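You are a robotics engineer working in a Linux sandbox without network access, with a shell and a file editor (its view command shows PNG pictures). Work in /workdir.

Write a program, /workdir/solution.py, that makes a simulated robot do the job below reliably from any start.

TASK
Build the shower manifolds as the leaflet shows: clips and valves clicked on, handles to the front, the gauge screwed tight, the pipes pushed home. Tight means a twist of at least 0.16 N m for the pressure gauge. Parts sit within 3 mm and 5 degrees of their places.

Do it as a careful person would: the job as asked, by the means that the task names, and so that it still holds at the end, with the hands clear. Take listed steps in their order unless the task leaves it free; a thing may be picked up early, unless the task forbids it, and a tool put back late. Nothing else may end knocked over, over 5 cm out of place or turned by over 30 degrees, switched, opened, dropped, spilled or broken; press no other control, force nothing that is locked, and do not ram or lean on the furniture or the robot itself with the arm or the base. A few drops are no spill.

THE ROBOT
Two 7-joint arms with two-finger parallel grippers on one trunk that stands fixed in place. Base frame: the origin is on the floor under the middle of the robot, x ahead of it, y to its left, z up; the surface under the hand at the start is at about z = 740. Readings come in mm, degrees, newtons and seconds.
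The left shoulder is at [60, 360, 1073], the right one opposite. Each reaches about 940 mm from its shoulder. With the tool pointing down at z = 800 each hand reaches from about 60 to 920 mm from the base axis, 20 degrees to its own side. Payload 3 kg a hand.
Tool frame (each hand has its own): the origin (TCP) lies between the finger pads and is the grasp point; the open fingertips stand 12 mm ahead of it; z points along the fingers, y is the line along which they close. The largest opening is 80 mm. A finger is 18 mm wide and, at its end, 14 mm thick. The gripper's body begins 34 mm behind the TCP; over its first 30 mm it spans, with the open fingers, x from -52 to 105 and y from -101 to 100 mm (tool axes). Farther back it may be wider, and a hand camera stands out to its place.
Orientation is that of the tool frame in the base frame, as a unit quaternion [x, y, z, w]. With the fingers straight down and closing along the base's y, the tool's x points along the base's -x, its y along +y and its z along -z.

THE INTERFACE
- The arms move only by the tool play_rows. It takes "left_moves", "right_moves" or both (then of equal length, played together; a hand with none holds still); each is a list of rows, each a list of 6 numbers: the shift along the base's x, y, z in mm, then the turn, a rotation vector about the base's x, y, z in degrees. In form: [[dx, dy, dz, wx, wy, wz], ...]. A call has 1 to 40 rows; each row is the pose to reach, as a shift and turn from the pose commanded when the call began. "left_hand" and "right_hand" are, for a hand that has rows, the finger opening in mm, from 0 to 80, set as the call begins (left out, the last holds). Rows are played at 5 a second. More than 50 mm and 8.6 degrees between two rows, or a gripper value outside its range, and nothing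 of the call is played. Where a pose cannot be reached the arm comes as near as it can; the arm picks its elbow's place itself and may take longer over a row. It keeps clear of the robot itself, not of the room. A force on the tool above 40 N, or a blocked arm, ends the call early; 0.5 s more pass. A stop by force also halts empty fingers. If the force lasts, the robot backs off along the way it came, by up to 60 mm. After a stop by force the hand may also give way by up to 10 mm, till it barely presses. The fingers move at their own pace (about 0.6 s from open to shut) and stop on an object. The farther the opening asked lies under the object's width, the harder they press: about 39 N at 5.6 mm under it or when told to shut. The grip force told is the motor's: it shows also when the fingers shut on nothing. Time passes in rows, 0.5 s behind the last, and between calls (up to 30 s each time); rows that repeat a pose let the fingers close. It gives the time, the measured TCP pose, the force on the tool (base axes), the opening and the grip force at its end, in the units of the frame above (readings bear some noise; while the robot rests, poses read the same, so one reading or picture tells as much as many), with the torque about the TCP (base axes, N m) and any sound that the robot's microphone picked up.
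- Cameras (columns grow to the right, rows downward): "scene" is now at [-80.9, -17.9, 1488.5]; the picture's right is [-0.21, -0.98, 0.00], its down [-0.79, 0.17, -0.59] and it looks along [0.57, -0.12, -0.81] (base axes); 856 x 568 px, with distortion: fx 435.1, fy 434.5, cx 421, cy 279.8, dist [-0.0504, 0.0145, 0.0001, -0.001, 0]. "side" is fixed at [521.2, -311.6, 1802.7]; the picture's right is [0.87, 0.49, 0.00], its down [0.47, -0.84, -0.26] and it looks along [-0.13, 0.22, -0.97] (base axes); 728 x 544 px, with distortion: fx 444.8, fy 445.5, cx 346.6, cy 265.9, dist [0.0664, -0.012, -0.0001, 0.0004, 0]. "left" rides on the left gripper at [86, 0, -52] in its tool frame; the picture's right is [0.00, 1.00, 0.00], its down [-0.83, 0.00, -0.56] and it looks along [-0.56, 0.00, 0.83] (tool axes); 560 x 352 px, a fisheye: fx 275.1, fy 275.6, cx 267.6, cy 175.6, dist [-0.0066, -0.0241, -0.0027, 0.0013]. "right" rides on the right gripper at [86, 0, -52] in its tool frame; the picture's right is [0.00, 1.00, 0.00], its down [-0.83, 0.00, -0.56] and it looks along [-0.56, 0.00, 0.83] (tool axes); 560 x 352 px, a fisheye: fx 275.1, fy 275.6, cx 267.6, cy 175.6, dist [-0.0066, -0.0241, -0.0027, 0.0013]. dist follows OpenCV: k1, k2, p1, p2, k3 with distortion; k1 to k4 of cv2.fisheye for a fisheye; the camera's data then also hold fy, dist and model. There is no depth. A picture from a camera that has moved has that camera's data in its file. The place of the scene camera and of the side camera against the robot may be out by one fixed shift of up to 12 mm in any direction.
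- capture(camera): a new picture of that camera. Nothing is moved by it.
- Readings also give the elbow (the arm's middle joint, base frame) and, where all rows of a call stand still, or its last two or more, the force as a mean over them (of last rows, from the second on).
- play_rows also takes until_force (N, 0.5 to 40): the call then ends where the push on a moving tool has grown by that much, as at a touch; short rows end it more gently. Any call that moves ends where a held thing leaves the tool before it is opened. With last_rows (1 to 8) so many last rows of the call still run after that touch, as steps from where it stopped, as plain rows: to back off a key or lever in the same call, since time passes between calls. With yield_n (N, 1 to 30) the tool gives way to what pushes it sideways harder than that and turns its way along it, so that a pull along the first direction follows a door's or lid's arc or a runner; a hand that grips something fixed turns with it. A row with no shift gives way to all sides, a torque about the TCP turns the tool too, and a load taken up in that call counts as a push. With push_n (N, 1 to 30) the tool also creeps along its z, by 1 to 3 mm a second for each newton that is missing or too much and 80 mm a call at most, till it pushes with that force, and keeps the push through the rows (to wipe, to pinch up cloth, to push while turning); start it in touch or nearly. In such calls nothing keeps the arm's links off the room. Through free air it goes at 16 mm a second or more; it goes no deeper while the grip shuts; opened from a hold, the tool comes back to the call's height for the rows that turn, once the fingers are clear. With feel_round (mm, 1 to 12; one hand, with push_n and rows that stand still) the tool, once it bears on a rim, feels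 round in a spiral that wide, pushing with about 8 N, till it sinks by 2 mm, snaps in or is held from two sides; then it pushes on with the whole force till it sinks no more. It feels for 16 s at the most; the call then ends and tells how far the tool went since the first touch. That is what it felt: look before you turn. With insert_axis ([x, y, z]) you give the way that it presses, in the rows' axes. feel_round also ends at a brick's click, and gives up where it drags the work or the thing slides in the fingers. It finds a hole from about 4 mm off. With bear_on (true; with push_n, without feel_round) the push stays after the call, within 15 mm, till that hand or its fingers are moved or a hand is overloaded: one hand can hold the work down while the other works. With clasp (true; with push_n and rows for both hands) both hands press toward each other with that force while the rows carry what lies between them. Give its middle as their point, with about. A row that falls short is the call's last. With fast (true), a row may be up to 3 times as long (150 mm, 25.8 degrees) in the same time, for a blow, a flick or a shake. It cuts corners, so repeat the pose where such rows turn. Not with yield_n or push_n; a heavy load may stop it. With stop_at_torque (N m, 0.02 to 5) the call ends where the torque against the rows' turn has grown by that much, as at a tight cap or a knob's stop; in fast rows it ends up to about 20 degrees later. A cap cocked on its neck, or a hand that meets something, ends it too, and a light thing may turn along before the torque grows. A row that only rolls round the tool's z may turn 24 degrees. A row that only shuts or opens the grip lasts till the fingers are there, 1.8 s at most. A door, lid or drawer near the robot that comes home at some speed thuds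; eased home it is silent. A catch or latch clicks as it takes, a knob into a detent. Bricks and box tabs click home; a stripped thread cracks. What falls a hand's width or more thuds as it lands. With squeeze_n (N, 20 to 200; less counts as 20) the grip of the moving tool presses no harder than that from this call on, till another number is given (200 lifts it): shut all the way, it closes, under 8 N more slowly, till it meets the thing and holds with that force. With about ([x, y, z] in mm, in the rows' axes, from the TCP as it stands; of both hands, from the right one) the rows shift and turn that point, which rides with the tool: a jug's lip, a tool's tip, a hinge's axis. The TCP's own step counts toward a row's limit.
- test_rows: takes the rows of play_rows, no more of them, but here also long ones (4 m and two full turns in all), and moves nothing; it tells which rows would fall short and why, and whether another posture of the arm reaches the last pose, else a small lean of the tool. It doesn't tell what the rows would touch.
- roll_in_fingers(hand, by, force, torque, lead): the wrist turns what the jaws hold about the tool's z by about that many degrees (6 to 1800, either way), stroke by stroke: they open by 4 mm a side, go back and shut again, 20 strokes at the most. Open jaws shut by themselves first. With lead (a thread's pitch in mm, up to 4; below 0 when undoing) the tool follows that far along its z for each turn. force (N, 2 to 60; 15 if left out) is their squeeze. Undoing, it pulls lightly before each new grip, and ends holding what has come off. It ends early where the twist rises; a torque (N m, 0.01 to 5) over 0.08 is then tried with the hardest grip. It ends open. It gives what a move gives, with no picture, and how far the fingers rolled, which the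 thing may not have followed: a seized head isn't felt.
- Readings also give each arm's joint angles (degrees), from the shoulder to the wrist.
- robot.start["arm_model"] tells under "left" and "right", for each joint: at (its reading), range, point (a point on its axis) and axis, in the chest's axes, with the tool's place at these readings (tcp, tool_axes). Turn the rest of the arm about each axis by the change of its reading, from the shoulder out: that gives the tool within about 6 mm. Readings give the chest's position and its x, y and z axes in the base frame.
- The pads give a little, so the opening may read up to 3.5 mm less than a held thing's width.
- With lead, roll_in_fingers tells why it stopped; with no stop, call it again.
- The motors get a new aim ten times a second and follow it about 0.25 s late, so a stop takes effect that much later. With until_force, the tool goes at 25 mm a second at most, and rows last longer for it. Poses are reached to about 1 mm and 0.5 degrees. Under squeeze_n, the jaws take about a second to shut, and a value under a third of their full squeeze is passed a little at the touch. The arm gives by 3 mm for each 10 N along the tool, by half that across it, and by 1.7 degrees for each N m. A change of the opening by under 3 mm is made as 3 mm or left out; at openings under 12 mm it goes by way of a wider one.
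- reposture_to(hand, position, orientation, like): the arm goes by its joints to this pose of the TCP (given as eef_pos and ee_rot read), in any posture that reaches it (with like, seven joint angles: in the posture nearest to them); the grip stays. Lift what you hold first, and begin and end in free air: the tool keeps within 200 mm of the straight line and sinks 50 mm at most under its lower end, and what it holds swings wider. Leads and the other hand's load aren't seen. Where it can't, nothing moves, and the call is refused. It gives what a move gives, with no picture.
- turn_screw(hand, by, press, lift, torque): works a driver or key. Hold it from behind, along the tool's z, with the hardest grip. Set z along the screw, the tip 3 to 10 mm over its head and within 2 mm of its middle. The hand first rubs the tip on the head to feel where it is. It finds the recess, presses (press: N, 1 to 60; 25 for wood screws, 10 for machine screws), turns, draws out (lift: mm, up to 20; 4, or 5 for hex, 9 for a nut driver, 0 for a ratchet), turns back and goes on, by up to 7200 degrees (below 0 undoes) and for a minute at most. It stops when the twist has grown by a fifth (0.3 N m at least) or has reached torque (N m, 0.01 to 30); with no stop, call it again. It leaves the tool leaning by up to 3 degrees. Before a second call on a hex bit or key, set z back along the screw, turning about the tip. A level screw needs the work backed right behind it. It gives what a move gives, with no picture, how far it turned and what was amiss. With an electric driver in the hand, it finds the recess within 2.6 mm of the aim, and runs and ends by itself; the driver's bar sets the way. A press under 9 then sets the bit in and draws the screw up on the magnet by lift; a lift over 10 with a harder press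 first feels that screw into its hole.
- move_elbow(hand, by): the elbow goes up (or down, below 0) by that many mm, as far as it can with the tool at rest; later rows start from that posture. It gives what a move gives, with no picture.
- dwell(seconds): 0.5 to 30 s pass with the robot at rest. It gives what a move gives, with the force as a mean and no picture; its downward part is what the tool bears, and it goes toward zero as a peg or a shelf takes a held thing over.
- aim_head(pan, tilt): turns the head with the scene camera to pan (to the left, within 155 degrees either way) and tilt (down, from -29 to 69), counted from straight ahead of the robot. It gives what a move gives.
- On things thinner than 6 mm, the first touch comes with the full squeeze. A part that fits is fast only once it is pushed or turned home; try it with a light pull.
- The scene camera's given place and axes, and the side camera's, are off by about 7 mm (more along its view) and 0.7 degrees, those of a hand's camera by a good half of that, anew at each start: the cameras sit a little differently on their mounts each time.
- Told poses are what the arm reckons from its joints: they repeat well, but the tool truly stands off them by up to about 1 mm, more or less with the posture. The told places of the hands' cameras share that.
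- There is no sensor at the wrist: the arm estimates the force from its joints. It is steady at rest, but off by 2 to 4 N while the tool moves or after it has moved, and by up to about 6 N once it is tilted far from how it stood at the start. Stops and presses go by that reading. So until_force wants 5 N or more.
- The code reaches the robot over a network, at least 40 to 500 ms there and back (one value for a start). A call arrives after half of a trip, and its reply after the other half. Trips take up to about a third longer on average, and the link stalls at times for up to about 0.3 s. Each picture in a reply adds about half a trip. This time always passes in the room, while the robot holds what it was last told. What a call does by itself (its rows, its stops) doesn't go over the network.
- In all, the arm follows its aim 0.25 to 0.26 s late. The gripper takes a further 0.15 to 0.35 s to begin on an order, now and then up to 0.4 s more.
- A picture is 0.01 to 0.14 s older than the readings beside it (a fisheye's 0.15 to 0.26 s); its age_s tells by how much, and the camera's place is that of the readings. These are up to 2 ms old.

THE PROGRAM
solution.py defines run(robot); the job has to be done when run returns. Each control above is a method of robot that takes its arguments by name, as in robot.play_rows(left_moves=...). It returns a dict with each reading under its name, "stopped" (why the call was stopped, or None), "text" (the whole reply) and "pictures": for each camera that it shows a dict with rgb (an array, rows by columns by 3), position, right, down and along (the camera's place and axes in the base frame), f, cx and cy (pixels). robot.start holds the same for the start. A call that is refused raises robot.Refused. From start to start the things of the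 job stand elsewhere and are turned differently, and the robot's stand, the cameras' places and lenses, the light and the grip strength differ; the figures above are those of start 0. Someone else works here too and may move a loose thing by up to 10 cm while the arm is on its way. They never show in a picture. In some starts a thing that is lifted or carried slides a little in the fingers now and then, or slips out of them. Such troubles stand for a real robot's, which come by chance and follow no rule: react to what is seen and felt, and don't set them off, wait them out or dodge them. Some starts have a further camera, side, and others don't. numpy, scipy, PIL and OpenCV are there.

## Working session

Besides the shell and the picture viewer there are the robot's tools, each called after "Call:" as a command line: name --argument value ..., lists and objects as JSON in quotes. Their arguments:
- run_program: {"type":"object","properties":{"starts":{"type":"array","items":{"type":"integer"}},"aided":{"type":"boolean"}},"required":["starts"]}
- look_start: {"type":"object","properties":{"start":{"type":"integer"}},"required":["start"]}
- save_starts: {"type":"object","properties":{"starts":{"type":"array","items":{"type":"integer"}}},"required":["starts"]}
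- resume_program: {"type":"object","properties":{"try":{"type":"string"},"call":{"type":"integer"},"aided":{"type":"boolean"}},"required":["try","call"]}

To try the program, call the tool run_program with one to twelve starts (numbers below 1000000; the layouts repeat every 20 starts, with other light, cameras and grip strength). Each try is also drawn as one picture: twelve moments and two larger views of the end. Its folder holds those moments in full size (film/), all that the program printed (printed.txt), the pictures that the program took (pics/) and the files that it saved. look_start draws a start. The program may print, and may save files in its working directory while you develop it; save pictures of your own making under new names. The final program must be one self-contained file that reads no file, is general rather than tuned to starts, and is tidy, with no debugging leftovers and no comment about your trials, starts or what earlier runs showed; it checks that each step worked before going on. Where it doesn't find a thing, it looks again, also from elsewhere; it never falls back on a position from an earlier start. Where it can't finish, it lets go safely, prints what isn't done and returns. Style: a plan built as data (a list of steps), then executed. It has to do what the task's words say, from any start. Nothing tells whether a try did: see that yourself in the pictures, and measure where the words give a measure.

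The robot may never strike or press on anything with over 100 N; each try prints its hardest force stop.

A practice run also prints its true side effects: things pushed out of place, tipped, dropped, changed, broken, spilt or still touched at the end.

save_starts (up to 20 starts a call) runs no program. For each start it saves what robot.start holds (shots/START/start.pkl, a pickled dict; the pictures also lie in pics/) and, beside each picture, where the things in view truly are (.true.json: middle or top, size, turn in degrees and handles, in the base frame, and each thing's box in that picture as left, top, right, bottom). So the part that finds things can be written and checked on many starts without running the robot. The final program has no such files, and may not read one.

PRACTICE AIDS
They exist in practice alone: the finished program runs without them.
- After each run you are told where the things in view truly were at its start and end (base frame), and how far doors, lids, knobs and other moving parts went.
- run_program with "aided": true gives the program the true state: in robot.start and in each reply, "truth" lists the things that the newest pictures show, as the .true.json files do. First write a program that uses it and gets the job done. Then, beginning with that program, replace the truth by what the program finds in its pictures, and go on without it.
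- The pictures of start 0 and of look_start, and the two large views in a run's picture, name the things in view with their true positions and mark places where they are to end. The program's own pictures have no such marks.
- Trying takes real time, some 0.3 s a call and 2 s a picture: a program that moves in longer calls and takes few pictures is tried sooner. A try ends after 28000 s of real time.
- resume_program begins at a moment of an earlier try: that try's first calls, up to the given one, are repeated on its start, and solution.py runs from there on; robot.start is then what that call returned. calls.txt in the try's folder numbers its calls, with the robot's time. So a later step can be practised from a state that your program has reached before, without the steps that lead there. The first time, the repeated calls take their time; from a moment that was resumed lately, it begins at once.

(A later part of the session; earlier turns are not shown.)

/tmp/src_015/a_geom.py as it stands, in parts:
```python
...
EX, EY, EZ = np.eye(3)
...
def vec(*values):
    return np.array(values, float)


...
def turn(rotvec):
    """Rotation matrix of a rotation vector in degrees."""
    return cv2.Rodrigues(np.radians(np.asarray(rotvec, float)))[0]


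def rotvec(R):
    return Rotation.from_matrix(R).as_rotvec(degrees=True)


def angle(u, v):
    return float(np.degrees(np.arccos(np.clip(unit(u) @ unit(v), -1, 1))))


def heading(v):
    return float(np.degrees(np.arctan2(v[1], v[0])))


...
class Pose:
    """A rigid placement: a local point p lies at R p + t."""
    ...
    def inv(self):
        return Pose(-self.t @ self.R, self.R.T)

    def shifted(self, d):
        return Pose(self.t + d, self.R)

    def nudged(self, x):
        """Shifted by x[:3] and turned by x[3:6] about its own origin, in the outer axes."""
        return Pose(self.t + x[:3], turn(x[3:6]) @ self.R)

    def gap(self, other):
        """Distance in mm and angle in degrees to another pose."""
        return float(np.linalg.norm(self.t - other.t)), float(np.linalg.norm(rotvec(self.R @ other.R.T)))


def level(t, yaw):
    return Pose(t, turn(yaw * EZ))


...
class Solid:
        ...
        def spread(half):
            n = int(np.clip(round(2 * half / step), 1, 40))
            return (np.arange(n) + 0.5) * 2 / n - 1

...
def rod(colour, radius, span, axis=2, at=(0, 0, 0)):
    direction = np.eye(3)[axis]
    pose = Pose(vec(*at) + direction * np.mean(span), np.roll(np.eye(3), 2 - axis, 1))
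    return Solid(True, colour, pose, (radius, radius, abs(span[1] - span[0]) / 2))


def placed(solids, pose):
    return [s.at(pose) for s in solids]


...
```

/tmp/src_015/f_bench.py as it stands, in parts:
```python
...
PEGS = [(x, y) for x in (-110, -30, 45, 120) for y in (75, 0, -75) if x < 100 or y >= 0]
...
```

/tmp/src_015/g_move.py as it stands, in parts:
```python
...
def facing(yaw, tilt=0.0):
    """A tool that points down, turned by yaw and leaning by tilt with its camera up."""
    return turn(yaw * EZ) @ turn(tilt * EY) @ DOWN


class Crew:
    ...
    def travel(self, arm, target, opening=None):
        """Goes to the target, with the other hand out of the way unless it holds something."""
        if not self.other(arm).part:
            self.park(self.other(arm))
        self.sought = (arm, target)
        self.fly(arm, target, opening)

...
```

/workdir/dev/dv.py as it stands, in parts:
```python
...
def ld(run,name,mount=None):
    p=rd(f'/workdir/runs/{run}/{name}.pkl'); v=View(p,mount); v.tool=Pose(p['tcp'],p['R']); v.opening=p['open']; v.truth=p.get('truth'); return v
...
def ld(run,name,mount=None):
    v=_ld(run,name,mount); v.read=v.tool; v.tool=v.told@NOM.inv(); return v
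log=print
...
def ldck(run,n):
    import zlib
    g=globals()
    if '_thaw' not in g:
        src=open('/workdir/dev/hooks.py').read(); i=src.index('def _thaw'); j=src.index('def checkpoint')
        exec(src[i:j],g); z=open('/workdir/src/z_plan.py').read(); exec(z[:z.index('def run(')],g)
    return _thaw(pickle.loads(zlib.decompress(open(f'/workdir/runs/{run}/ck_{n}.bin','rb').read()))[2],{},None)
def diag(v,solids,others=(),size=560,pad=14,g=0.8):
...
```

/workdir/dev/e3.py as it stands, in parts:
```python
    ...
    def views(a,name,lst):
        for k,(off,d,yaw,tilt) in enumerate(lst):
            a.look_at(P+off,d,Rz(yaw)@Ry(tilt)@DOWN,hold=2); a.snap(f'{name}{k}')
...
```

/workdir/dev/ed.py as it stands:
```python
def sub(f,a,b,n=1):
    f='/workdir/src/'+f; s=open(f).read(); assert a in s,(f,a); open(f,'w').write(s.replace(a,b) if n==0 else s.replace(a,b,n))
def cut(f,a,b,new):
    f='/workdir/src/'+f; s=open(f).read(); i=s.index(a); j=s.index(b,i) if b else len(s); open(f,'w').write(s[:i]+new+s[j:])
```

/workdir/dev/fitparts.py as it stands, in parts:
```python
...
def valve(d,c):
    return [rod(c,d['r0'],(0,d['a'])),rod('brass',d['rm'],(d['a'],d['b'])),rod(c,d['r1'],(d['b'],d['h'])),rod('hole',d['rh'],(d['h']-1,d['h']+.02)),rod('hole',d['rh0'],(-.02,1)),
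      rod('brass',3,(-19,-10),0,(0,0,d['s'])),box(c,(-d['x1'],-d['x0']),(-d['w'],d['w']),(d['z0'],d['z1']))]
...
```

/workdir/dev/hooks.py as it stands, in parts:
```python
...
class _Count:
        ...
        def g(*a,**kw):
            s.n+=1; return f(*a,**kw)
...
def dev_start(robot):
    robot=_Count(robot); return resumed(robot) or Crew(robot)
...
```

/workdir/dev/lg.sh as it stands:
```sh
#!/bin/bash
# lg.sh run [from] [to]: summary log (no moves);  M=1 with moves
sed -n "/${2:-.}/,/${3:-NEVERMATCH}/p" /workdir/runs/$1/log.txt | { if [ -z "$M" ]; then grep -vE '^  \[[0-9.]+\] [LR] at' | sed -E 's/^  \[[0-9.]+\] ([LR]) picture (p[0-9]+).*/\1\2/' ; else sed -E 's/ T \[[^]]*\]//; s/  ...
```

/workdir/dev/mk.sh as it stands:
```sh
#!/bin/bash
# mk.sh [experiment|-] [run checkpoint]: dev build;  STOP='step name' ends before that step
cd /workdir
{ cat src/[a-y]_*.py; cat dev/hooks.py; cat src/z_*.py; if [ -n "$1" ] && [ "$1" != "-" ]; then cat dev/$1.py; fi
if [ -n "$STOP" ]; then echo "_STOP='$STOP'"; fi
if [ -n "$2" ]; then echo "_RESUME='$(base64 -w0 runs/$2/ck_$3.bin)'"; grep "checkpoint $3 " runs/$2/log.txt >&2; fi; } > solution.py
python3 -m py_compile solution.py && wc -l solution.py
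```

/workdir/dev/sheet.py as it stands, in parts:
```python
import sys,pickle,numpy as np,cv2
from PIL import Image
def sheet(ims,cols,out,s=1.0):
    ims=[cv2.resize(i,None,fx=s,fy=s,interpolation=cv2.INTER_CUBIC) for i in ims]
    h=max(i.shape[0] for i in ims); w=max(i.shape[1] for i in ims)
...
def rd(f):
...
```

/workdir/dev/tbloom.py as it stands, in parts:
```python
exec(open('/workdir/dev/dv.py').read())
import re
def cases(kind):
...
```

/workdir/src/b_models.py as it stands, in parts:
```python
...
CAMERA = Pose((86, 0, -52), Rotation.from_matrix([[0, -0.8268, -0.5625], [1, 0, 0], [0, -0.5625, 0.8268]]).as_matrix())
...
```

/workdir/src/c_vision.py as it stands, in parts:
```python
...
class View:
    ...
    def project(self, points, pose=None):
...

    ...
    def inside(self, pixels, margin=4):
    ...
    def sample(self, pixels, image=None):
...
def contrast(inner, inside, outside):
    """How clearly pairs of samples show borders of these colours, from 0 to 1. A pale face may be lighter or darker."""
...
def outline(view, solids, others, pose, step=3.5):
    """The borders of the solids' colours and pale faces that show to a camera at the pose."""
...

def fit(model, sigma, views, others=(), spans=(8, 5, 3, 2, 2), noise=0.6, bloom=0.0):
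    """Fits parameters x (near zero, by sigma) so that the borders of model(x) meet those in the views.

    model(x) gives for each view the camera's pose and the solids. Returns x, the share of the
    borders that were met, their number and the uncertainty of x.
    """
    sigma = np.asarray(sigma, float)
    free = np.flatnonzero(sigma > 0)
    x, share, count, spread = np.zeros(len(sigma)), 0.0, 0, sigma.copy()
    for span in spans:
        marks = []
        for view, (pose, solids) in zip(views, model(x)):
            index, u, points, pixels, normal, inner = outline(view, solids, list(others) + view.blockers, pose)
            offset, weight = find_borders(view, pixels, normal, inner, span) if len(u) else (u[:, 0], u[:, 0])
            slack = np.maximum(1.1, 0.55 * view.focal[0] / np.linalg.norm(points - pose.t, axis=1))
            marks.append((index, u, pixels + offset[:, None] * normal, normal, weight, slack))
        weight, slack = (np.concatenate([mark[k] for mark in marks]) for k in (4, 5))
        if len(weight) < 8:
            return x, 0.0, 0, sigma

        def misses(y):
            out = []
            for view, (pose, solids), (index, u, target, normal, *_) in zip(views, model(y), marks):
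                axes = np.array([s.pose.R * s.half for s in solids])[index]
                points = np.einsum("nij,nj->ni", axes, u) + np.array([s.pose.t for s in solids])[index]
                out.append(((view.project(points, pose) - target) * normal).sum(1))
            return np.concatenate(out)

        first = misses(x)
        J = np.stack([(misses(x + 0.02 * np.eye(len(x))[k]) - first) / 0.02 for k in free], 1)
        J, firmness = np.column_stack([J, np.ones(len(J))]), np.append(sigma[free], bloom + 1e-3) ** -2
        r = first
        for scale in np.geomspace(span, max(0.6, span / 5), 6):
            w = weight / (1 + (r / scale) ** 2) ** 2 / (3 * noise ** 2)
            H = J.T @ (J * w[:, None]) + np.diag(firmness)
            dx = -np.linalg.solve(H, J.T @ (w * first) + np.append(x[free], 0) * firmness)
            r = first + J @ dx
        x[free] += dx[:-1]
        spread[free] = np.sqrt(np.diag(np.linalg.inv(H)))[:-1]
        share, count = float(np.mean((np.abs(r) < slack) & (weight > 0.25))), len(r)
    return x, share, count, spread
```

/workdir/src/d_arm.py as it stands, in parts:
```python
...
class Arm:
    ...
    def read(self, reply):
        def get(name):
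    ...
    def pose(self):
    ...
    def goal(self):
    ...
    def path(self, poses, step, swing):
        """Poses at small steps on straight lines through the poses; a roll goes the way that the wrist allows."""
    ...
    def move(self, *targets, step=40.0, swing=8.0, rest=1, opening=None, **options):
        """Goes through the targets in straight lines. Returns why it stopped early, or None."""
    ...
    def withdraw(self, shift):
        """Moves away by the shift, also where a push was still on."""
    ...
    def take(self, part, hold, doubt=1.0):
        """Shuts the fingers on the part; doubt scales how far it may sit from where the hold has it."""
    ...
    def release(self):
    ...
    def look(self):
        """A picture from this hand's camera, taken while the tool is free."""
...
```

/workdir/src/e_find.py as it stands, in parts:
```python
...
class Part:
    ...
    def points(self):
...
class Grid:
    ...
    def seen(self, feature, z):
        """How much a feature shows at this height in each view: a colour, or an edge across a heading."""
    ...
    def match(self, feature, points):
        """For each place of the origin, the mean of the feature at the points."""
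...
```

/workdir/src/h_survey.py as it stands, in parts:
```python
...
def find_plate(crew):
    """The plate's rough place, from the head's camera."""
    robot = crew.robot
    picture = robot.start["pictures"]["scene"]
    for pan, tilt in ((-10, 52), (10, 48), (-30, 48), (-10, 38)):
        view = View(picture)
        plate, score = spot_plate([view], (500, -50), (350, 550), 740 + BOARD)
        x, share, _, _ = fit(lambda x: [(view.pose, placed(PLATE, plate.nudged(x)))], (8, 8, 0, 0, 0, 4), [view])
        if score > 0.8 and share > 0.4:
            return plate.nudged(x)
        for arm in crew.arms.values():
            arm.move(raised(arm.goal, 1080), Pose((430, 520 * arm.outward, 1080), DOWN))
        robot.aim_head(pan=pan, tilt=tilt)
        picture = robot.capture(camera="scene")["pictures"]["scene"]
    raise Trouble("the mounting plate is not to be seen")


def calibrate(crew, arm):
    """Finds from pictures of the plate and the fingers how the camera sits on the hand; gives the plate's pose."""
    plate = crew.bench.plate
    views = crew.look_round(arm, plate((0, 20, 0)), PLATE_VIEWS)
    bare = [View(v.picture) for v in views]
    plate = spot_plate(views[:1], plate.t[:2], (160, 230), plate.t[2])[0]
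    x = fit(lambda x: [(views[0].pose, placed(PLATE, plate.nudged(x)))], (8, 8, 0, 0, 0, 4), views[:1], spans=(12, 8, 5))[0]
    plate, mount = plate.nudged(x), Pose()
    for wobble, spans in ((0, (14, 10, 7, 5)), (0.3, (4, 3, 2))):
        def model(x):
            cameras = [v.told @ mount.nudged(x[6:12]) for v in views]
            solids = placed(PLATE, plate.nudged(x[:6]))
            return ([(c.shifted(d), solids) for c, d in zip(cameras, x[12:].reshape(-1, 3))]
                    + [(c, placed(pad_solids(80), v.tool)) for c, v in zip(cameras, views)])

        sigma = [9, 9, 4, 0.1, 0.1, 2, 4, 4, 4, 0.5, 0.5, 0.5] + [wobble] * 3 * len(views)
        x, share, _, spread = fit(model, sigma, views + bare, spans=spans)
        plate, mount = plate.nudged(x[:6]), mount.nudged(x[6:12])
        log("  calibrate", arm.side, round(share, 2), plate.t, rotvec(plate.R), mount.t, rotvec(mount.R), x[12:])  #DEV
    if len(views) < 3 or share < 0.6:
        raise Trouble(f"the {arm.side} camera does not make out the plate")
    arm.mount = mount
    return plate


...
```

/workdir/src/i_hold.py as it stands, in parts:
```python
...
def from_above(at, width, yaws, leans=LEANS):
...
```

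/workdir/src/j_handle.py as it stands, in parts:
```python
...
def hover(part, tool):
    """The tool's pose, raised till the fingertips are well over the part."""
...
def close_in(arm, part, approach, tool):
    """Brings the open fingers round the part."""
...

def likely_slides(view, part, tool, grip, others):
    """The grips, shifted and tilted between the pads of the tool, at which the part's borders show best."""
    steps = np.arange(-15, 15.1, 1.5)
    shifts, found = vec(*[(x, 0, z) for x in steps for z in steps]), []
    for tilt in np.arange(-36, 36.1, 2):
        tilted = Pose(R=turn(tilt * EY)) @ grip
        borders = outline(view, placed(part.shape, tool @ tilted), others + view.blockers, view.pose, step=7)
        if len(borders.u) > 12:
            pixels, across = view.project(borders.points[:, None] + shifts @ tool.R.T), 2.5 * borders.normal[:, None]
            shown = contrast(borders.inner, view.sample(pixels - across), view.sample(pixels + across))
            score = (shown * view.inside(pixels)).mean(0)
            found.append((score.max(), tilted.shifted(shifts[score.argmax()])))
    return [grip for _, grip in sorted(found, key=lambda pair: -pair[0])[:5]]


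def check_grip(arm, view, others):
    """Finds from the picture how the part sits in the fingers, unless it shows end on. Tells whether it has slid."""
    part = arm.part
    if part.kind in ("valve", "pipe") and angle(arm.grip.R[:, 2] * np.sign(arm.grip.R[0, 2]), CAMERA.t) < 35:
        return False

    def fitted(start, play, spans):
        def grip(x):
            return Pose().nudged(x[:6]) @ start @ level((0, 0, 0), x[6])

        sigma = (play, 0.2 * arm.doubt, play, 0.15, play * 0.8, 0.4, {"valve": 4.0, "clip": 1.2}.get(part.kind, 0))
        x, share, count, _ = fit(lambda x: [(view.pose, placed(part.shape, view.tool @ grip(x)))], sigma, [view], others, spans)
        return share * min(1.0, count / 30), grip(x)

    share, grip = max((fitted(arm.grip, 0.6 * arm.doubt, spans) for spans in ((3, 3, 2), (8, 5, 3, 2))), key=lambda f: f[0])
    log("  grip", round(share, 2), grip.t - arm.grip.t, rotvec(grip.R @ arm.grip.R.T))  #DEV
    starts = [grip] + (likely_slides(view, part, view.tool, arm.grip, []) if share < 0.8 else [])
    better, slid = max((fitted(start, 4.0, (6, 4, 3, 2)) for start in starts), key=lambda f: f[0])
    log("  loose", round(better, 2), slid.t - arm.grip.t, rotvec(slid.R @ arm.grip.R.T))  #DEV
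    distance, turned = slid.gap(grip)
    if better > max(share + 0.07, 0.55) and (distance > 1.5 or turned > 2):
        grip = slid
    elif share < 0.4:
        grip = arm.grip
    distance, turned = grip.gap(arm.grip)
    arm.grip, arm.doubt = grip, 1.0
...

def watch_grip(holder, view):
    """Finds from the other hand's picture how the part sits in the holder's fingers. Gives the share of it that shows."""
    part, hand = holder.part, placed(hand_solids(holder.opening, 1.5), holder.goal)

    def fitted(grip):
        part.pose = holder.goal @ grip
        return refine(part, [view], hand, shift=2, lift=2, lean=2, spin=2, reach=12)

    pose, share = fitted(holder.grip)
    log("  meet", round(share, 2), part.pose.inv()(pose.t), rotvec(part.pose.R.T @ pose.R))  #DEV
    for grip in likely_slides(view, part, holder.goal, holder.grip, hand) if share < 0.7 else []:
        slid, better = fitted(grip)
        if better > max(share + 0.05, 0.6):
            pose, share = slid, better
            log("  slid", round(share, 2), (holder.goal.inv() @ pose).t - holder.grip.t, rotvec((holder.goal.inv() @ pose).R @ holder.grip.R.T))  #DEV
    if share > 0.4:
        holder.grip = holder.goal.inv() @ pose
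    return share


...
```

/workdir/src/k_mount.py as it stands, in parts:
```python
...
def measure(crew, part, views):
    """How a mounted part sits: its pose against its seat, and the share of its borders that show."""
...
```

```bash
cd /workdir && cat > /tmp/p4.py <<'EOF'
import sys; sys.path.insert(0,'/workdir/dev')
from ed import *
cut('c_vision.py','def fit(model','    for span in spans:','''def fit(model, sigma, views, others=(), spans=(8, 5, 3, 2, 2), bloom=0.0, start=None):
    """Fits parameters x (near zero, by sigma) so that the borders of model(x) meet those in the views.

    model(x) gives for each view the camera's pose and the solids; bloom is by how many pixels blur may swell or shrink them.
    Returns x, the share of the borders that were met, and their number.
    """
    sigma = np.asarray(sigma, float)
    free = np.flatnonzero(sigma > 0)
    x, share, count = np.zeros(len(sigma)) if start is None else np.array(start), 0.0, 0
''')
sub('c_vision.py','return x, 0.0, 0, sigma','return x, 0.0, 0')
sub('c_vision.py',' / (3 * noise ** 2)',' / 1.08')
sub('c_vision.py','''        spread[free] = np.sqrt(np.diag(np.linalg.inv(H)))[:-1]
''','')
sub('c_vision.py','return x, share, count, spread','return x, share, count')
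sub('e_find.py','x, share, count, _ = fit(','x, share, count = fit(')
sub('h_survey.py','x, share, _, _ = fit(','x, share, _ = fit(')
sub('h_survey.py','x, share, _, spread = fit(','x, share, _ = fit(')
sub('k_mount.py','x, share, count, _ = fit(','x, share, count = fit(')
cut('j_handle.py','def likely_slides','def watch_grip','''def likely_slides(view, part, tool, grip, others):
    """The shifts and tilts between the pads of the tool, as six numbers each, at which the part's borders show best."""
    steps = np.arange(-15, 15.1, 1.5)
    shifts, found = vec(*[(x, 0, z) for x in steps for z in steps]), []
    for tilt in np.arange(-36, 36.1, 2):
        borders = outline(view, placed(part.shape, tool @ Pose(R=turn(tilt * EY)) @ grip), others + view.blockers, view.pose, 7)
        if len(borders.u) > 12:
            pixels, across = view.project(borders.points[:, None] + shifts @ tool.R.T), 2.5 * borders.normal[:, None]
            shown = contrast(borders.inner, view.sample(pixels - across), view.sample(pixels + across))
            score = (shown * view.inside(pixels)).mean(0)
            found.append((score.max(), vec(*shifts[score.argmax()], 0, tilt, 0)))
    return [slide for _, slide in sorted(found, key=lambda pair: -pair[0])[:5]]


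def check_grip(arm, view, others):
    """Finds from the picture how the part sits in the fingers, unless it shows end on. Tells whether it has slid."""
    part, doubt = arm.part, arm.doubt
    if part.kind in ("valve", "pipe") and angle(arm.grip.R[:, 2] * np.sign(arm.grip.R[0, 2]), CAMERA.t) < 35:
        return False
    down = -view.tool.R[2] * vec(1, 0, 1) if view.tool.R[2, 2] < -0.7 else EZ

    def moved(x):
        return Pose().nudged(x[:6]).shifted(x[7] * down) @ arm.grip @ level((0, 0, 0), x[6])

    def fitted(play, tilt, sag, spans, start=np.zeros(8)):
        sigma = (play, 0.2 * doubt, play, 0.15, tilt, 0.4, {"valve": 4.0, "clip": 1.2}.get(part.kind, 0), sag)
        x, share, count = fit(lambda x: [(view.pose, placed(part.shape, view.tool @ moved(x)))], sigma, [view], others,
                              spans, bloom=float(part.kind != "clip"), start=start)
        return share * min(1.0, count / 30), x

    def best(fits):
        return max(fits, key=lambda pair: pair[0])

    share, x = best(fitted(0.6 * doubt, 0.5 * doubt, 0, spans) for spans in ((3, 3, 2), (8, 5, 3, 2)))
    log("  grip", round(share, 2), x)  #DEV
    starts = [x] + [vec(*slide, 0, 0) for slide in (likely_slides(view, part, view.tool, arm.grip, []) if share < 0.8 else [])]
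    for play in (0.6 * doubt, 6.0):
        better, slid = best(fitted(play, 10, 10, (6, 4, 3, 2), start) for start in starts)
        log("  loose", round(better, 2), slid)  #DEV
        distance, turned = moved(slid).gap(moved(x))
        if better > max(share + 0.07, 0.55) and (distance > 1.5 or turned > 2):
            share, x = better, slid
    grip = moved(x) if share > 0.4 else arm.grip
    distance, turned = grip.gap(arm.grip)
    arm.grip, arm.doubt = grip, 1.0
    return distance > 5 or turned > 6


''')
sub('j_handle.py','''    for grip in likely_slides(view, part, holder.goal, holder.grip, hand) if share < 0.7 else []:
        slid, better = fitted(grip)
''','''    for slide in likely_slides(view, part, holder.goal, holder.grip, hand) if share < 0.7 else []:
        slid, better = fitted(Pose().nudged(slide) @ holder.grip)
''')
EOF
python3 /tmp/p4.py; grep -n "= fit(\|fit(" src/*.py | cut -c1-140
cat > dev/tgrip.py <<'EOF'
exec(open('/workdir/dev/tbloom.py').read().split("if __name__")[0])
class A: pass
import time
for kind in sys.argv[1:]:
  for run,pic,col,hold in cases(kind):
    v=ld(run,pic); a=A(); a.part=Part(kind,'white' if kind=='clip' else col,Pose()); a.grip=g=hold.inv(); a.doubt=1.0
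    L=[]; log=lambda *x:L.append(x); t=time.time()
    s=check_grip(a,v,[]); d=a.grip@g.inv()
    if s or d.gap(Pose())[0]>1.2 or d.gap(Pose())[1]>2 or L[0][1]<.6: print(run,pic,s,d.t,rotvec(d.R),[l[1] for l in L],round(time.time()-t,1))
EOF
python3 dev/tgrip.py pipe valve manifold clip gauge
```

```text
src/c_vision.py:144:def fit(model, sigma, views, others=(), spans=(8, 5, 3, 2, 2), bloom=0.0, start=None):
src/e_find.py:207:        x, share, count = fit(model, sigma, views, near, spans)
src/e_find.py:258:    x = fit(model, (1.5, 1.5, 1, 1, 1, 1.5, 1.5), views, others, (4, 3, 2, 2))[0]
src/g_move.py:22:def outfit(pose, opening, part=None, grip=None):
src/g_move.py:61:        hand = surface_points(outfit(mate.pose, mate.opening, mate.part, mate.grip), 9.0)
src/g_move.py:84:                if all(space.room(outfit(p, width, arm.part, arm.grip), MARGIN) >= MARGIN for p in arm.path(ends, 18, 9)):
src/g_move.py:114:            if arm.kin.solve(pose) is not None and space.room(outfit(pose, 80)) > 15:
src/h_survey.py:16:        x, share, _ = fit(lambda x: [(view.pose, placed(PLATE, plate.nudged(x)))], (8, 8, 0, 0, 0, 4), [view])
src/h_survey.py:32:    x = fit(lambda x: [(views[0].pose, placed(PLATE, plate.nudged(x)))], (8, 8, 0, 0, 0, 4), views[:1], spans=(12, 8, 5))
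src/h_survey.py:42:        x, share, _ = fit(model, sigma, views + bare, spans=spans)
src/i_hold.py:102:    points = surface_points(outfit(tool, opening), 6.0)
src/i_hold.py:143:        cost = crowding(self.space.room(outfit(tool, stance.hold.opening), ENOUGH))
src/i_hold.py:201:        hands = [outfit(stance.hold.tool, stance.hold.opening) for stance in (left, right)]
src/i_hold.py:203:            if passing(moving.tool, moving.opening, outfit(holding.tool, holding.width)) < 3:
src/j_handle.py:48:    if Space(bench, bench.obstacles(part)).room(outfit(tool, hold.opening), ENOUGH) < 0:
src/j_handle.py:86:        x, share, count = fit(lambda x: [(view.pose, placed(part.shape, view.tool @ moved(x)))], sigma, [view], others,
src/j_handle.py:139:    if passing(tool, hold.opening, outfit(giver.goal, giver.opening)) < 0:
src/j_handle.py:155:    if righted.gap(tool)[1] < 25 and Space(bench, bench.obstacles()).room(outfit(righted, hold.opening), ENOUGH) > 0:
src/k_mount.py:27:    x, share, count = fit(model, (1.5, 1.5, 0.3, 0.15), views, rest_of_them + others, spans=(9, 5, 3, 2))
src/k_mount.py:43:        if tool.R[2, 2] > -0.8 or Space(bench, bench.obstacles()).room(outfit(tool, arm.opening + 6), ENOUGH) < 0:
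015_start24 p084 False [ 0.64 -0.13  1.16] [ 0.13  0.07 -0.  ] [0.78, 0.76, 0.78] 0.4
017_start25 p075 True [ 0.12 -0.04 10.39] [-0.02  1.26  0.  ] [0.44, 0.71, 0.73] 0.3
017_start25 p090 True [ 0.07 -0.12  8.03] [ 0.09  0.93 -0.  ] [0.47, 0.67, 0.69] 0.3
015_start24 p061 True [ 0.47 -0.14 14.52] [ 0.05 -1.44 -0.27] [0.21, 0.92, 0.97] 0.5
015_start32 p046 False [-0.63 -0.25 -1.1 ] [0.12 0.15 0.53] [0.81, 0.83, 0.84] 0.1
015_start32 p049 False [-0.07  0.04 -0.63] [-0.01  0.1   3.  ] [0.74, 0.76, 0.77] 0.6
015_start32 p064 False [0. 0. 0.] [0. 0. 0.] [0.26, 0.38, 0.34] 0.5
017_start23 p049 False [ 0.67  0.03 -0.02] [-0.06  0.11  3.61] [0.8, 0.79, 0.77] 0.1
015_start27 p021 True [0.3 0.1 5.8] [ 0.03 -0.17  0.05] [0.42, 0.72, 0.73] 0.8
017_start28 p025 False [ 0.45 -0.02  1.99] [ 0.02 -0.93 -0.02] [0.82, 0.82, 0.85] 0.1
017_start28 p028 True [-0.22  0.01  7.96] [-0.01 -0.03 -0.07] [0.33, 0.79, 0.79] 0.8
015_start32 p040 False [0.39 0.01 1.79] [ 0.02  0.23 -0.46] [0.82, 0.8, 0.8] 0.1
017_start28 p034 False [-0.3  -0.04  1.36] [ 0.04  0.03 -0.14] [0.83, 0.86, 0.86] 0.1
015_start24 p041 False [0. 0. 0.] [0. 0. 0.] [0.17, 0.18, 0.19] 0.4
015_start27 p050 False [0. 0. 0.] [0. 0. 0.] [0.22, 0.26, 0.24] 0.3
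015_start32 p043 False [0. 0. 0.] [0. 0. 0.] [0.19, 0.2, 0.21] 0.4
015_start35 p045 False [0. 0. 0.] [0. 0. 0.] [0.14, 0.18, 0.16] 0.4
017_start23 p041 False [0. 0. 0.] [0. 0. 0.] [0.18, 0.18, 0.17] 0.3
017_start25 p045 False [0. 0. 0.] [0. 0. 0.] [0.17, 0.2, 0.18] 0.4
017_start28 p052 False [0. 0. 0.] [0. 0. 0.] [0.18, 0.19, 0.12] 0.4
017_start47 p049 False [0. 0. 0.] [0. 0. 0.] [0.23, 0.26, 0.26] 0.4
```

```bash
cd /workdir && cat > /tmp/p5.py <<'EOF'
import sys; sys.path.insert(0,'/workdir/dev')
from ed import *
sub('j_handle.py','''    for play in (0.6 * doubt, 6.0):
        better, slid = best(fitted(play, 10, 10, (6, 4, 3, 2), start) for start in starts)
''','''    for play, tilt in ((0.6 * doubt, 0.5 * doubt), (0.6 * doubt, 10), (6, 10)):
        better, slid = best(fitted(play, tilt, 10, (6, 4, 3, 2), start) for start in starts)
''')
EOF
python3 /tmp/p5.py; sed -i "s/'white' if kind=='clip' else col/'white' if kind=='clip' else 'black' if kind=='gauge' else col/" dev/tgrip.py; python3 dev/tgrip.py pipe manifold gauge; grep -n "40 N" runs/017_start25/log.txt | head -1 | cut -c1-420; dev/lg.sh 017_start25 '## final' | tail -12
```

```text
015_start24 p084 False [ 0.64 -0.13  1.16] [ 0.13  0.07 -0.  ] [0.78, 0.77, 0.76, 0.78] 0.4
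017_start25 p075 True [ 0.17 -0.05 10.18] [ 0.    0.18 -0.  ] [0.44, 0.72, 0.71, 0.73] 0.4
017_start25 p090 True [ 0.08 -0.13  7.87] [ 0.11  0.12 -0.  ] [0.47, 0.7, 0.67, 0.69] 0.4
015_start27 p021 True [0.36 0.11 5.8 ] [ 0.03 -0.08  0.05] [0.42, 0.72, 0.72, 0.73] 1.0
017_start28 p025 False [ 0.45 -0.02  1.99] [ 0.02 -0.93 -0.02] [0.82, 0.8, 0.82, 0.85] 0.2
017_start28 p028 True [-0.23  0.01  7.95] [-0.01 -0.04 -0.07] [0.33, 0.79, 0.79, 0.79] 1.0
318:  [498.8] R at [605.3  -7.8 846.5] ypr [ 0.4 -0.8 44.2] err [ 1.   1.1 21.8] F [-1.1  0.7  0.2] T [-0.19, -0.12, 0.08] op 25.5 g 30.8 q [ 30  34   3 105  -2  40 -10] {'until_force': 26} stopped in row 15 (right hand): the force on the tool passed its limit at 40 N (the readings are from after the stop); the commanded pose is now the measured one ['heard: snap', 'stops so far: 1, the hardest at 40 N']
 base 0.92 158 [0.5 -0.2 0 0]
 sits red pipe 1 0.98 [0.1 -0.2 -0.5] [-0.1 0.3 4.4]
 base 0.92 142 [0.2 0.1 0 0]
 sits red pipe 2 0.97 [0.8 -0.9 -0.3] [-0.4 0.3 0]
 base 0.93 157 [-0.7 -0.4 0 0]
 sits blue pipe 1 1.0 [0.6 -0.4 0] [0 -0.2 0]
 base 0.89 169 [-0.6 -0.8 0.1 0]
 sits blue pipe 2 0.99 [0.2 -1.1 -0.1] [0.6 0.4 0]
 base 0.96 166 [-0.4 -0.7 -0.1 0]
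 sits blue pipe 3 0.99 [0.3 -0.1 0.1] [0.1 0.4 0]
== checkpoint 23 call 494 picture 108 real 1562 cpu 40
## clearing the hands
```

```bash
cd /workdir && for r in runs/01[57]_start*; do echo -n "$r g=$(grep -m1 -o 'op 2[345]\.[0-9] g [0-9.]*' $r/log.txt | head -1 | cut -d' ' -f4): "; awk '/^##/{s=$2 $3 $4} /^  touch/{t=$2} /^  felt/{t=t"f"} /^  pushed/{ if (s ~ /valve|clip/) printf "%s/%s%s ", t,$2,($3=="0"?"!":"")}' $r/log.txt; echo; done; dev/lg.sh 017_start47 '## red valve 2' '## blue valve 2' | grep -v "^== check\| base " | cut -c1-170
```

```text
runs/015_start24 g=38.9: 1.4/0.1 1.1/0.0 1.2/-0.0 1.3/-0.0 12.1/-1.0 14.6/8.2! 11.2/-2.4 10.0/-1.7 10.7/-1.3 
runs/015_start27 g=32.2: 0.9/-0.4 0.8/-0.5 0.9/-0.3 1.5/0.4 11.7/-0.2 
runs/015_start32 g=38.9: 1.1/-0.0 1.4/-0.0 1.9/0.7 1.6/0.3 12.4/-0.7 10.5/-1.2 9.5/-2.2 10.2/-1.6 12.4/-1.8 
runs/015_start35 g=36.4: 1.2/-0.0 1.1/-0.2 1.6/0.3 1.3/0.0 13.6/0.3 10.9/-1.3 11.3/-0.8 11.0/-0.1 -2.3/-2.9! 
runs/017_start23 g=29.2: 1.1/-0.1 1.2/0.2 1.5/0.2 1.7/0.3 14.3/2.1 12.1/0.7 12.6/1.0 11.4/0.5 12.0/0.4 
runs/017_start25 g=29.7: 1.0/-0.2 1.3/0.3 1.0/0.1 1.1/-0.1 11.4/5.0! 17.2/0.5 11.2/3.1! 14.3/0.4 14.0/0.5 
runs/017_start28 g=35.0: 1.4/0.1 1.3/0.1 4.7/0.0 1.0/-0.2 11.4/6.1! 17.8/0.4 18.9f/6.9! 11.5/0.6 10.7/0.2 
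runs/017_start47 g=33.6: 0.9/-0.3 1.3/0.0 1.2/0.2 1.2/-0.2 18.8f/1.6 17.9f/0.7 12.5/0.9 12.3/0.2 12.5/0.2 
## red valve 2
Rp054 Rp055  examine 0.67 [384 -496.3 762.8] [0.1 1 -0.1]
 waist 0.62
 way mount red valve 171 right left [385.3 -496.7 763.5] [504.6 -112.6 787.8] [464.8 -23.5 878.8]
Rp056  pick red valve 0.72 [0.6 0 0.2] [0 0.2 0.2] hold [0.2 -2 4.1] [-74.3 67.7 72.4] 22
!! TROUBLE red valve 2 the fingers met something on their way to the red valve
Rp057 Rp058 Rp059 == checkpoint 11 call 264 picture 59 real 764 cpu 25
## red valve 2
 way mount red valve 195 right left [385.8 -496.7 763.8] [504.6 -112.6 787.8] [464.8 -23.5 878.8]
Rp060  pick red valve 0.77 [-0.2 -0.7 0.2] [-10.2 1 -1.4] hold [0.2 -1.7 4] [-74.1 67.6 72.5] 21
!! TROUBLE red valve 2 the red valve lies too close to something for that grip
## red valve 2
 way mount red valve 227 right left [385.6 -497.4 764] [504.6 -112.6 787.8] [464.2 -23.2 878.6]
Rp061  pick red valve 0.78 [-0.1 0.1 0.3] [-0.9 0.3 -0.1] hold [0.4 -1.3 4] [-81.4 61.8 80] 20
Rp062 Lp063  meet 0.93 [-1.1 0.3 0.6] [0 -0.9 -0.8]
Lp064  grip 0.89 [0.6 -0.3 0.2] [0.3 -0.2 1.3]
 loose 0.87 [0.6 -0.4 0.2] [0.4 -0.3 1.5]
 touch 17.9
 felt [-0.8 -0.4 6.4]
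 pushed 0.7 1
 sits red valve 2 0.97 [-1 -0.2 1.1] [0.8 1 -0.2]
## blue valve 1
 way mount blue valve 35 right right [305.7 -538.7 783.7] [394.6 -57.7 788] None
Rp066  pick blue valve 0.95 [0.2 -0.4 -0.1] [0.1 0 -0.9] hold [0 0 58] [-43.6 -162.6 -4.6] 12
Rp067  grip 0.93 [0.6 -0.4 0.3] [0.2 -0.1 -0.3]
 loose 0.95 [0.7 -0.5 0] [0.2 -0.4 0.1]
 touch 12.5
 pushed 0.9 1
 sits blue valve 1 0.97 [-0.2 0.1 1] [-0.9 0.2 -0.8]
## blue valve 2
```

```bash
cd /workdir && cat > /tmp/t9.py <<'EOF'
exec(open('/workdir/dev/dv.py').read())
run='017_start47'
for n in (8,54,55,56,57,60,61):
    v=ld(run,f'p{n:03d}'); print(n,[(t['centre'],t['yaw'],t['tilt'],t['size']) for t in v.truth if 'red push' in t['name'] and t['tilt']>20])
crew=ldck(run,10); print([(str(p),p.middle,p.pose.R[2]) for p in crew.bench.loose if p.kind=='valve'], crew.bench.trays['right'].t)
part=[p for p in crew.bench.loose if p.kind=='valve' and p.colour=='red'][0]
crew=ldck(run,11); p2=[p for p in crew.bench.loose if p.kind=='valve' and p.colour=='red'][0]
b=crew.bench
pegs=placed([rod("red",5.5,(0,13),2,(x,y,0)) for x,y in PEGS],b.trays['right'])
ims=[diag(ld(run,f'p{n:03d}'),p2.solids+[s for s in pegs if s.distance(p2.middle)<40],size=460,pad=25) for n in (54,55,56,60)]
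H=max(i.shape[0] for i in ims); ims=[np.pad(i,((0,H-i.shape[0]),(0,460-i.shape[1]+4),(0,0))) for i in ims]
cv2.imwrite('v/a.png',np.vstack([np.hstack(ims[:2]),np.hstack(ims[2:])])[...,::-1])
EOF
python3 /tmp/t9.py; M=1 W=200 dev/lg.sh 017_start47 '## red valve 2' 'TROUBLE' | head -16 | tail -7 | cut -c1-220
```

```text
8 [([386.0, -487.0, 764.0], 86.0, 90, [25.0, 41.0, 64.0])]
54 [([386.0, -487.0, 764.0], 86.0, 90, [25.0, 41.0, 64.0])]
55 [([386.0, -487.0, 764.0], 86.0, 90, [25.0, 41.0, 64.0])]
56 [([386.0, -487.0, 764.0], 86.0, 90, [25.0, 41.0, 64.0])]
57 [([386.0, -488.0, 763.0], 85.0, 90, [25.0, 41.0, 64.0])]
60 [([386.0, -488.0, 763.0], 85.0, 90, [25.0, 41.0, 64.0])]
61 [([386.0, -488.0, 763.0], 85.0, 90, [25.0, 41.0, 64.0])]
[('blue valve', array([ 305.73, -538.73,  783.74]), array([-0., -0.,  1.])), ('blue valve', array([ 304.34, -463.83,  783.77]), array([-0., -0.,  1.])), ('blue valve', array([ 321.92, -405.57,  764.53]), array([ 0.3 ,  0.95, -0.  ])), ('red valve', array([ 383.65, -496.46,  763.33]), array([-0.04,  1.  , -0.06]))] [ 412.91 -461.66  751.88]
 [580.2] R picture p056
 pick red valve 0.72 [0.6 0 0.2] [0 0.2 0.2] hold [0.2 -2 4.1] [-74.3 67.7 72.4] 22
 [583.4] R at [358.3 -495 775] ypr [0.2 0 -3.8] err [0.4 -0.1 9.7] F [0.2 -1.2 0.4] op 38.5 g 0.1 q [63 -51 -111 158 -92 46 38] {'until_force': 9} stopped in row 6 (right hand): FORCE 
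 [584.8] R at [357.5 -494.7 803.2] ypr [0.1 0 -3.8] err [-0.4 0.2 0] F [1.5 -0.8 0.6] op 38.5 g 0.0 q [58 -49 -104 160 -85 47 34] 
!! TROUBLE red valve 2 the fingers met something on their way to the red valve
## red valve 2
 way mount red valve 195 right left [385.8 -496.7 763.8] [504.6 -112.6 787.8] [464.8 -23.5 878.8]
```

View /workdir/v/a.png

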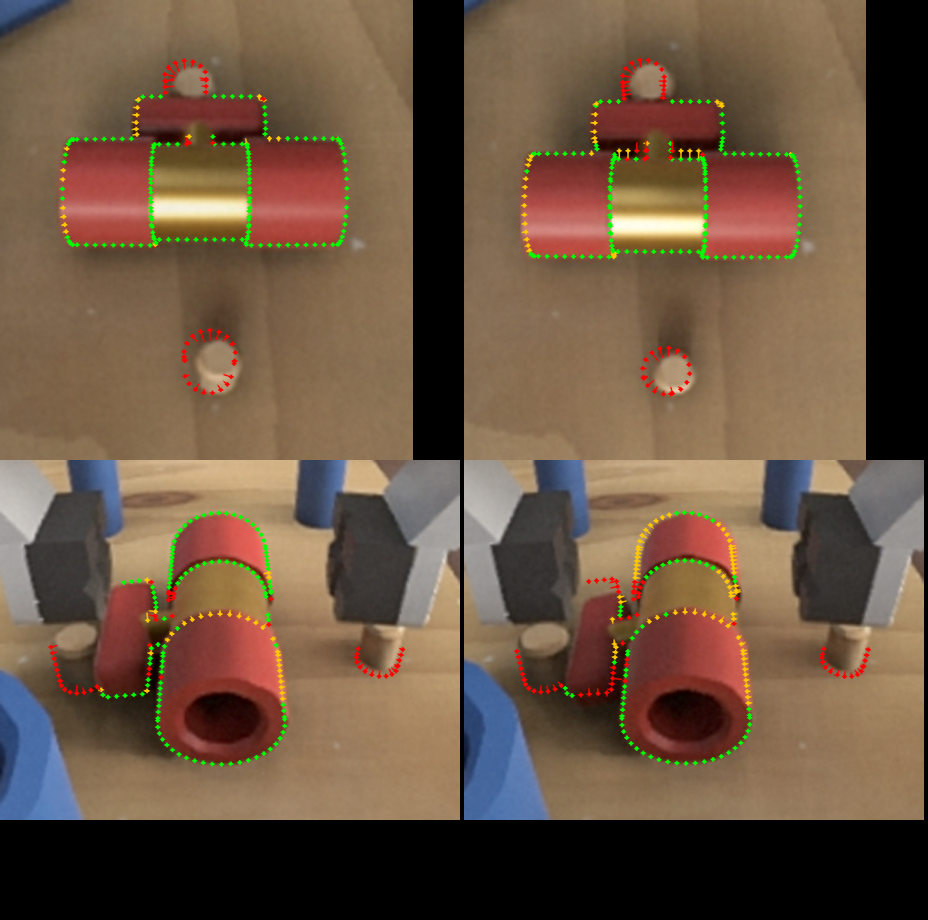

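```bash
cd /workdir && cat > dev/tyaw.py <<'EOF'
exec(open('/workdir/dev/dv.py').read())
import re
for run in sys.argv[1:]:
    print(run); pic=None; seen={}
    for l in open(f'/workdir/runs/{run}/log.txt'):
        if ' picture p' in l: pic=re.search(r'p\d{3}',l).group()
        if l.startswith('  way mount'): v=[float(x) for x in re.findall(r'-?\d+\.?\d*',l.split('[')[2])]; seat=v[:2]
        if l.startswith('##'): step=l[3:].strip()
        m=re.match(r'  sits (\w+ valve \d) (.*)',l)
        if m:
            v=[float(x) for x in re.findall(r'-?\d+\.?\d*',m[2])]
            if m[1] not in seen: seen[m[1]]=[seat]
            T=rd(f'/workdir/runs/{run}/{pic}.pkl').get('truth') or []
            t=[t['yaw']+90 for t in T if 'valve' in t['name'] and np.hypot(t['centre'][0]+7.5-seen[m[1]][0][0],t['centre'][1]-seen[m[1]][0][1])<12]
            seen[m[1]].append(f"{pic} {v[6]:+.1f}/{t[0] if t else '?'}")
    for k,v in seen.items(): print('  ',k,' '.join(v[1:]))
EOF
python3 dev/tyaw.py 017_start23 017_start25 017_start28 017_start47 015_start24 015_start32
```

```text
017_start23
   red valve 1 p045 +0.3/0.0 p047 -0.4/0.0 p085 -0.6/0.0
   red valve 2 p050 -0.1/0.0 p085 +0.6/0.0
   blue valve 1 p053 +0.1/1.0 p085 +1.2/1.0
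   blue valve 2 p056 +0.0/0.0 p085 +0.2/0.0
   blue valve 3 p065 +0.4/1.0 p085 +0.4/1.0
017_start25
   red valve 1 p049 +1.2/0.0 p051 +0.9/0.0 p052 -0.3/1.0 p098 -4.1/-4.0 p098 -4.1/-4.0 p100 -3.9/-4.0 p103 -3.4/-4.0 p103 -3.4/-4.0 p105 -4.4/-4.0 p108 -3.2/-4.0
   red valve 2 p055 +0.9/1.0 p108 +1.5/1.0
   blue valve 1 p058 -0.0/0.0 p060 -0.6/0.0 p061 -0.6/0.0 p108 -0.0/0.0
   blue valve 2 p064 -0.6/-1.0 p108 -0.8/-2.0
   blue valve 3 p073 +0.7/1.0 p108 +0.9/1.0
017_start28
   red valve 1 p056 +0.5/0.0 p058 +0.0/0.0 p059 -0.8/0.0 p100 +0.1/0.0
   red valve 2 p062 -0.2/0.0 p100 +0.5/0.0
   blue valve 1 p065 +0.1/0.0 p067 +0.5/0.0 p068 -0.6/0.0 p100 +0.4/0.0
   blue valve 2 p071 -0.4/1.0 p100 +0.9/1.0
   blue valve 3 p080 +1.0/1.0 p100 -1.0/-2.0
017_start47
   red valve 1 p053 +0.3/-1.0 p098 +0.1/-1.0
   red valve 2 p065 -0.2/0.0 p098 -2.0/-3.0
   blue valve 1 p068 -0.8/0.0 p098 +0.8/0.0
   blue valve 2 p071 -0.8/0.0 p098 -1.4/0.0
   blue valve 3 p078 +0.5/1.0 p098 +0.9/1.0
015_start24
   red valve 1 p045 +1.7/0.0 p091 +1.1/0.0
   red valve 2 p052 +4.1/5.0 p054 +5.5/5.0 p055 +3.6/5.0 p057 +5.1/5.0 p059 -0.0/0.0 p091 +0.5/0.0
   blue valve 1 p065 +0.9/0.0 p091 +0.8/0.0
   blue valve 2 p068 -0.7/0.0 p091 -0.3/0.0
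   blue valve 3 p071 +0.2/0.0 p091 -0.1/1.0
015_start32
   red valve 1 p047 +1.7/1.0 p091 +1.0/0.0
   red valve 2 p050 -0.5/0.0 p091 -0.2/0.0
   blue valve 1 p065 -0.1/-39.0 p091 -0.4/-39.0
   blue valve 2 p068 -0.5/0.0 p091 -0.3/0.0
   blue valve 3 p071 +0.4/0.0 p091 +0.3/0.0
```

```bash
cd /workdir && for r in runs/01[57]_start*; do echo -n "$r: "; awk '/^##/{s=$2 $3 $4} /^  touch/{t=$2; if (s ~ /pipe/) printf " %s:%s", s,t} /^  felt/{if (s ~ /pipe/) {$1=""; gsub(/ +/," "); printf " f%s",$0}}' $r/log.txt; echo; done;  M=1 W=420 dev/lg.sh 017_start47 '## red pipe 2' '## blue' | cut -c1-420 | tail -22
```

```text
runs/015_start24:  redpipe1:23.5 f [-0.9 0.3 2.8] redpipe2:0.2 bluepipe1:-0.1 bluepipe2:-0.1 bluepipe3:0.1
runs/015_start27: 
runs/015_start32:  redpipe1:0.8 redpipe2:-0.2 bluepipe1:-0.3 bluepipe2:20.3 f [ 1.3 0.5 -0.1] bluepipe3:0.4
runs/015_start35:  redpipe1:0.8 redpipe2:0.5 bluepipe1:-0.1 bluepipe2:0.4 bluepipe3:1.7
runs/017_start23:  redpipe1:21.6 f [0.5 0. 0.7] redpipe2:21.1 f [ 0.8 -0. 0.4] bluepipe1:21.1 f [1. 0.5 0.5] bluepipe2:0.3 bluepipe3:20.9 f [1.1 0.3 0.4]
runs/017_start25:  redpipe1:24.2 f [ 0.6 -2.5 22.7] redpipe1:23.9 f [-0.2 -2.9 22.4] redpipe1:23.5 f [ 0.8 -2.2 22.4] redpipe1:1.2 redpipe2:0.4 bluepipe1:0.1 bluepipe2:22.3 f [ 0.3 -1.9 0.6] bluepipe3:0.5
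runs/017_start28:  redpipe1:22.2 f [ 0.3 -0.2 0.8] redpipe2:0.2 bluepipe1:20.7 f [0.4 0.7 0.4] bluepipe2:20.6 f [-0.2 0.9 0.3] bluepipe3:20.2 f [ 2.8 1.2 -0.7]
runs/017_start47:  redpipe1:20.8 f [-0.4 -0.1 0.4] redpipe2:20.9 f [ 1.1 -1.9 -0. ] bluepipe1:-0.0 bluepipe2:0.1 bluepipe3:20.2 f [1.2 0.5 0.4]
 [813.4] R at [534.1 -460.1 830.5] ypr [0.1 -0.1 29.8] err [0.4 -0.2 0.8] F [-0.6 -1.2 0.2] op 28.0 g 0.0 q [17 18 -26 140 19 25 -55] {'until_force': 9} 
 [814.9] R at [534.2 -460.1 830.2] ypr [-0.2 0 30.3] err [0.5 -0.2 0.5] F [-0.2 -1.2 0.9] op 15.2 g 33.9 q [17 18 -26 140 18 25 -55] {'right_hand': 0.0} 
 [816.5] R at [534.2 -459.4 862.3] ypr [-0.1 0.1 30.3] err [0.5 0.5 0.6] F [0.5 -0.8 -0.7] op 15.2 g 34.1 q [19 13 -30 140 12 29 -51] 
 [820.6] R at [505.2 -112.1 941.4] ypr [-0.3 0 30.1] err [0.3 0.4 0.2] F [0 -1.8 -1] op 15.2 g 33.9 q [38 4 -8 134 1 42 -1] 
 [820.6] R picture p085
 grip 0.86 [0.2 0 0.5] [0 -0.1 0]
 loose 0.86 [0.3 0.1 0.2] [-0.1 -0.4 0]
 base 0.92 73 [0.9 0.9 0.1 0]
 [823.3] R at [506.6 -111.4 929.7] ypr [-0.1 0.6 30.1] err [0.6 0 29.9] F [-1 -1.7 0.7] op 15.2 g 33.5 q [37 6 -8 134 1 41 -2] {'until_force': 7} stopped in row 6 (right hand): FORCE 
 touch 20.9
 [842.1] R at [507.1 -113.3 908.8] ypr [0.6 -0.1 29] err [0.5 -1.9 -20.9] F [-0.6 -1.3 7.3] op 15.2 g 33.5 q [36 8 -7 135 2 37 -2] {'push_n': 11, 'feel_round': 3, 'insert_axis': [0, 0, -1]} ['the right tool went since the first touch: [0.7, -2.3, -0.7]']
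 felt [1.1 -1.9 0]
 [843.8] R at [505.8 -114.6 910.5] ypr [0.5 0 29.9] err [-1.3 -1.3 -4.6] F [0.3 1.8 -0.4] op 15.2 g 33.8 q [36 8 -7 135 2 37 -3] 
 [846.1] R at [506.1 -114.4 908.6] ypr [0.3 0.1 29.9] err [0.3 0.2 16] F [1 0.7 0.4] op 15.2 g 34.0 q [35 8 -6 135 2 37 -3] {'until_force': 18} stopped in row 7 (right hand): FORCE 
 pushed -0.2 0
 [847.6] R at [506 -115.3 908.7] ypr [-0.1 0.3 29.9] err [-0.1 -0.9 0.1] F [1.6 -0.9 0.4] op 28.2 g 0.0 q [36 8 -7 135 2 37 -2] {'right_hand': 28.5} 
 [849.2] R at [505.7 -116 953.4] ypr [-0.2 0.8 29.9] err [-0.3 -0.7 -0.3] F [0 -0.9 -0.6] op 28.2 g 0.0 q [35 3 -6 133 0 44 -1] 
 [849.2] R picture p086
 base 0.83 60 [-0.1 -0.9 0 0]
 sits red pipe 2 1.0 [-0.7 -1.7 2.1] [0.6 -0.6 0]
== checkpoint 18 call 398 picture 86 real 1260 cpu 31
## blue pipe 1
```

```bash
cd /workdir && cat dev/e10.py | head -20; cat > dev/e11.py <<'EOF'

def run(robot):
    crew=dev_start(robot); b=crew.bench
    pipe=b.mounted['red pipe 2']; valve=b.mounted['red valve 2']; arm=crew.arms['right']
    def yaw(tag):
        v=arm.look(); off,share=measure(crew,valve,[v])
        log('YAW',tag,round(heading(off.R[:,0]),1),[(t['centre'],t['yaw']) for t in v.truth if ('valve' in t['name'] or 'pipe' in t['name']) and np.hypot(*(np.array(t['centre'])-valve.middle)[:2])<14])
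    hold=from_above((0,0,78),15.5,(30,),(0,))[0]
    tool=Pose(pipe.pose((0,0,78)),facing(30))
    crew.travel(arm,hover(pipe,tool),opening=hold.opening); yaw('start')
    close_in(arm,pipe,hover(pipe,tool),tool); arm.take(pipe,hold); yaw('gripped')
    arm.move(arm.goal.nudged(vec(0,0,0,0,0,10)),swing=2); yaw('+10 free')
    arm.move(arm.goal.nudged(vec(0,0,0,0,0,10)),swing=2,push_n=10); yaw('+10 push 10')
    arm.move(arm.goal.nudged(vec(0,0,0,0,0,-10)),swing=2,push_n=18); yaw('-10 push 18')
    arm.move(arm.goal.shifted(25*EZ),step=1,until_force=6); yaw('pull')
    arm.release(); arm.withdraw(45*EZ); yaw('end')
EOF
dev/mk.sh e11 017_start47 18
```

```text
def run(robot):
    arm=Arm(robot,'right'); sh=arm.kin.shoulder
    for head in (-25,25):
        d=turn(head*EZ)@EX
        for yaw in (34,-56):
            arm.move(Pose(vec(*(sh+430*d)[:2],950),facing(yaw)))
            for z in (900,850,800,765):
                row=''
                for r in range(330,130,-20):
                    T=Pose(vec(*(sh+r*d)[:2],z),facing(yaw))
                    rows=arm.rows(arm.path([arm.goal,raised(T,z+60),T],60,25)); t=robot.test_rows(right_moves=rows)['text']
                    row+=('.' if 'short' not in t else 'p' if 'another posture' in t and 'no other' not in t else 'X')+('.' if arm.kin.solve(T) is not None else 'X')+' '
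                    if 'short' in t: last=t
                print(head,yaw,z,row)
    print(last[:500])
    T=Pose(vec(*(sh+230*(turn(-25*EZ)@EX))[:2],900),facing(34)); print(arm.move(T),arm.joints,arm.reply['right_elbow'],arm.pose.t-T.t)
2214 solution.py== checkpoint 18 call 398 picture 86 real 1260 cpu 31
```

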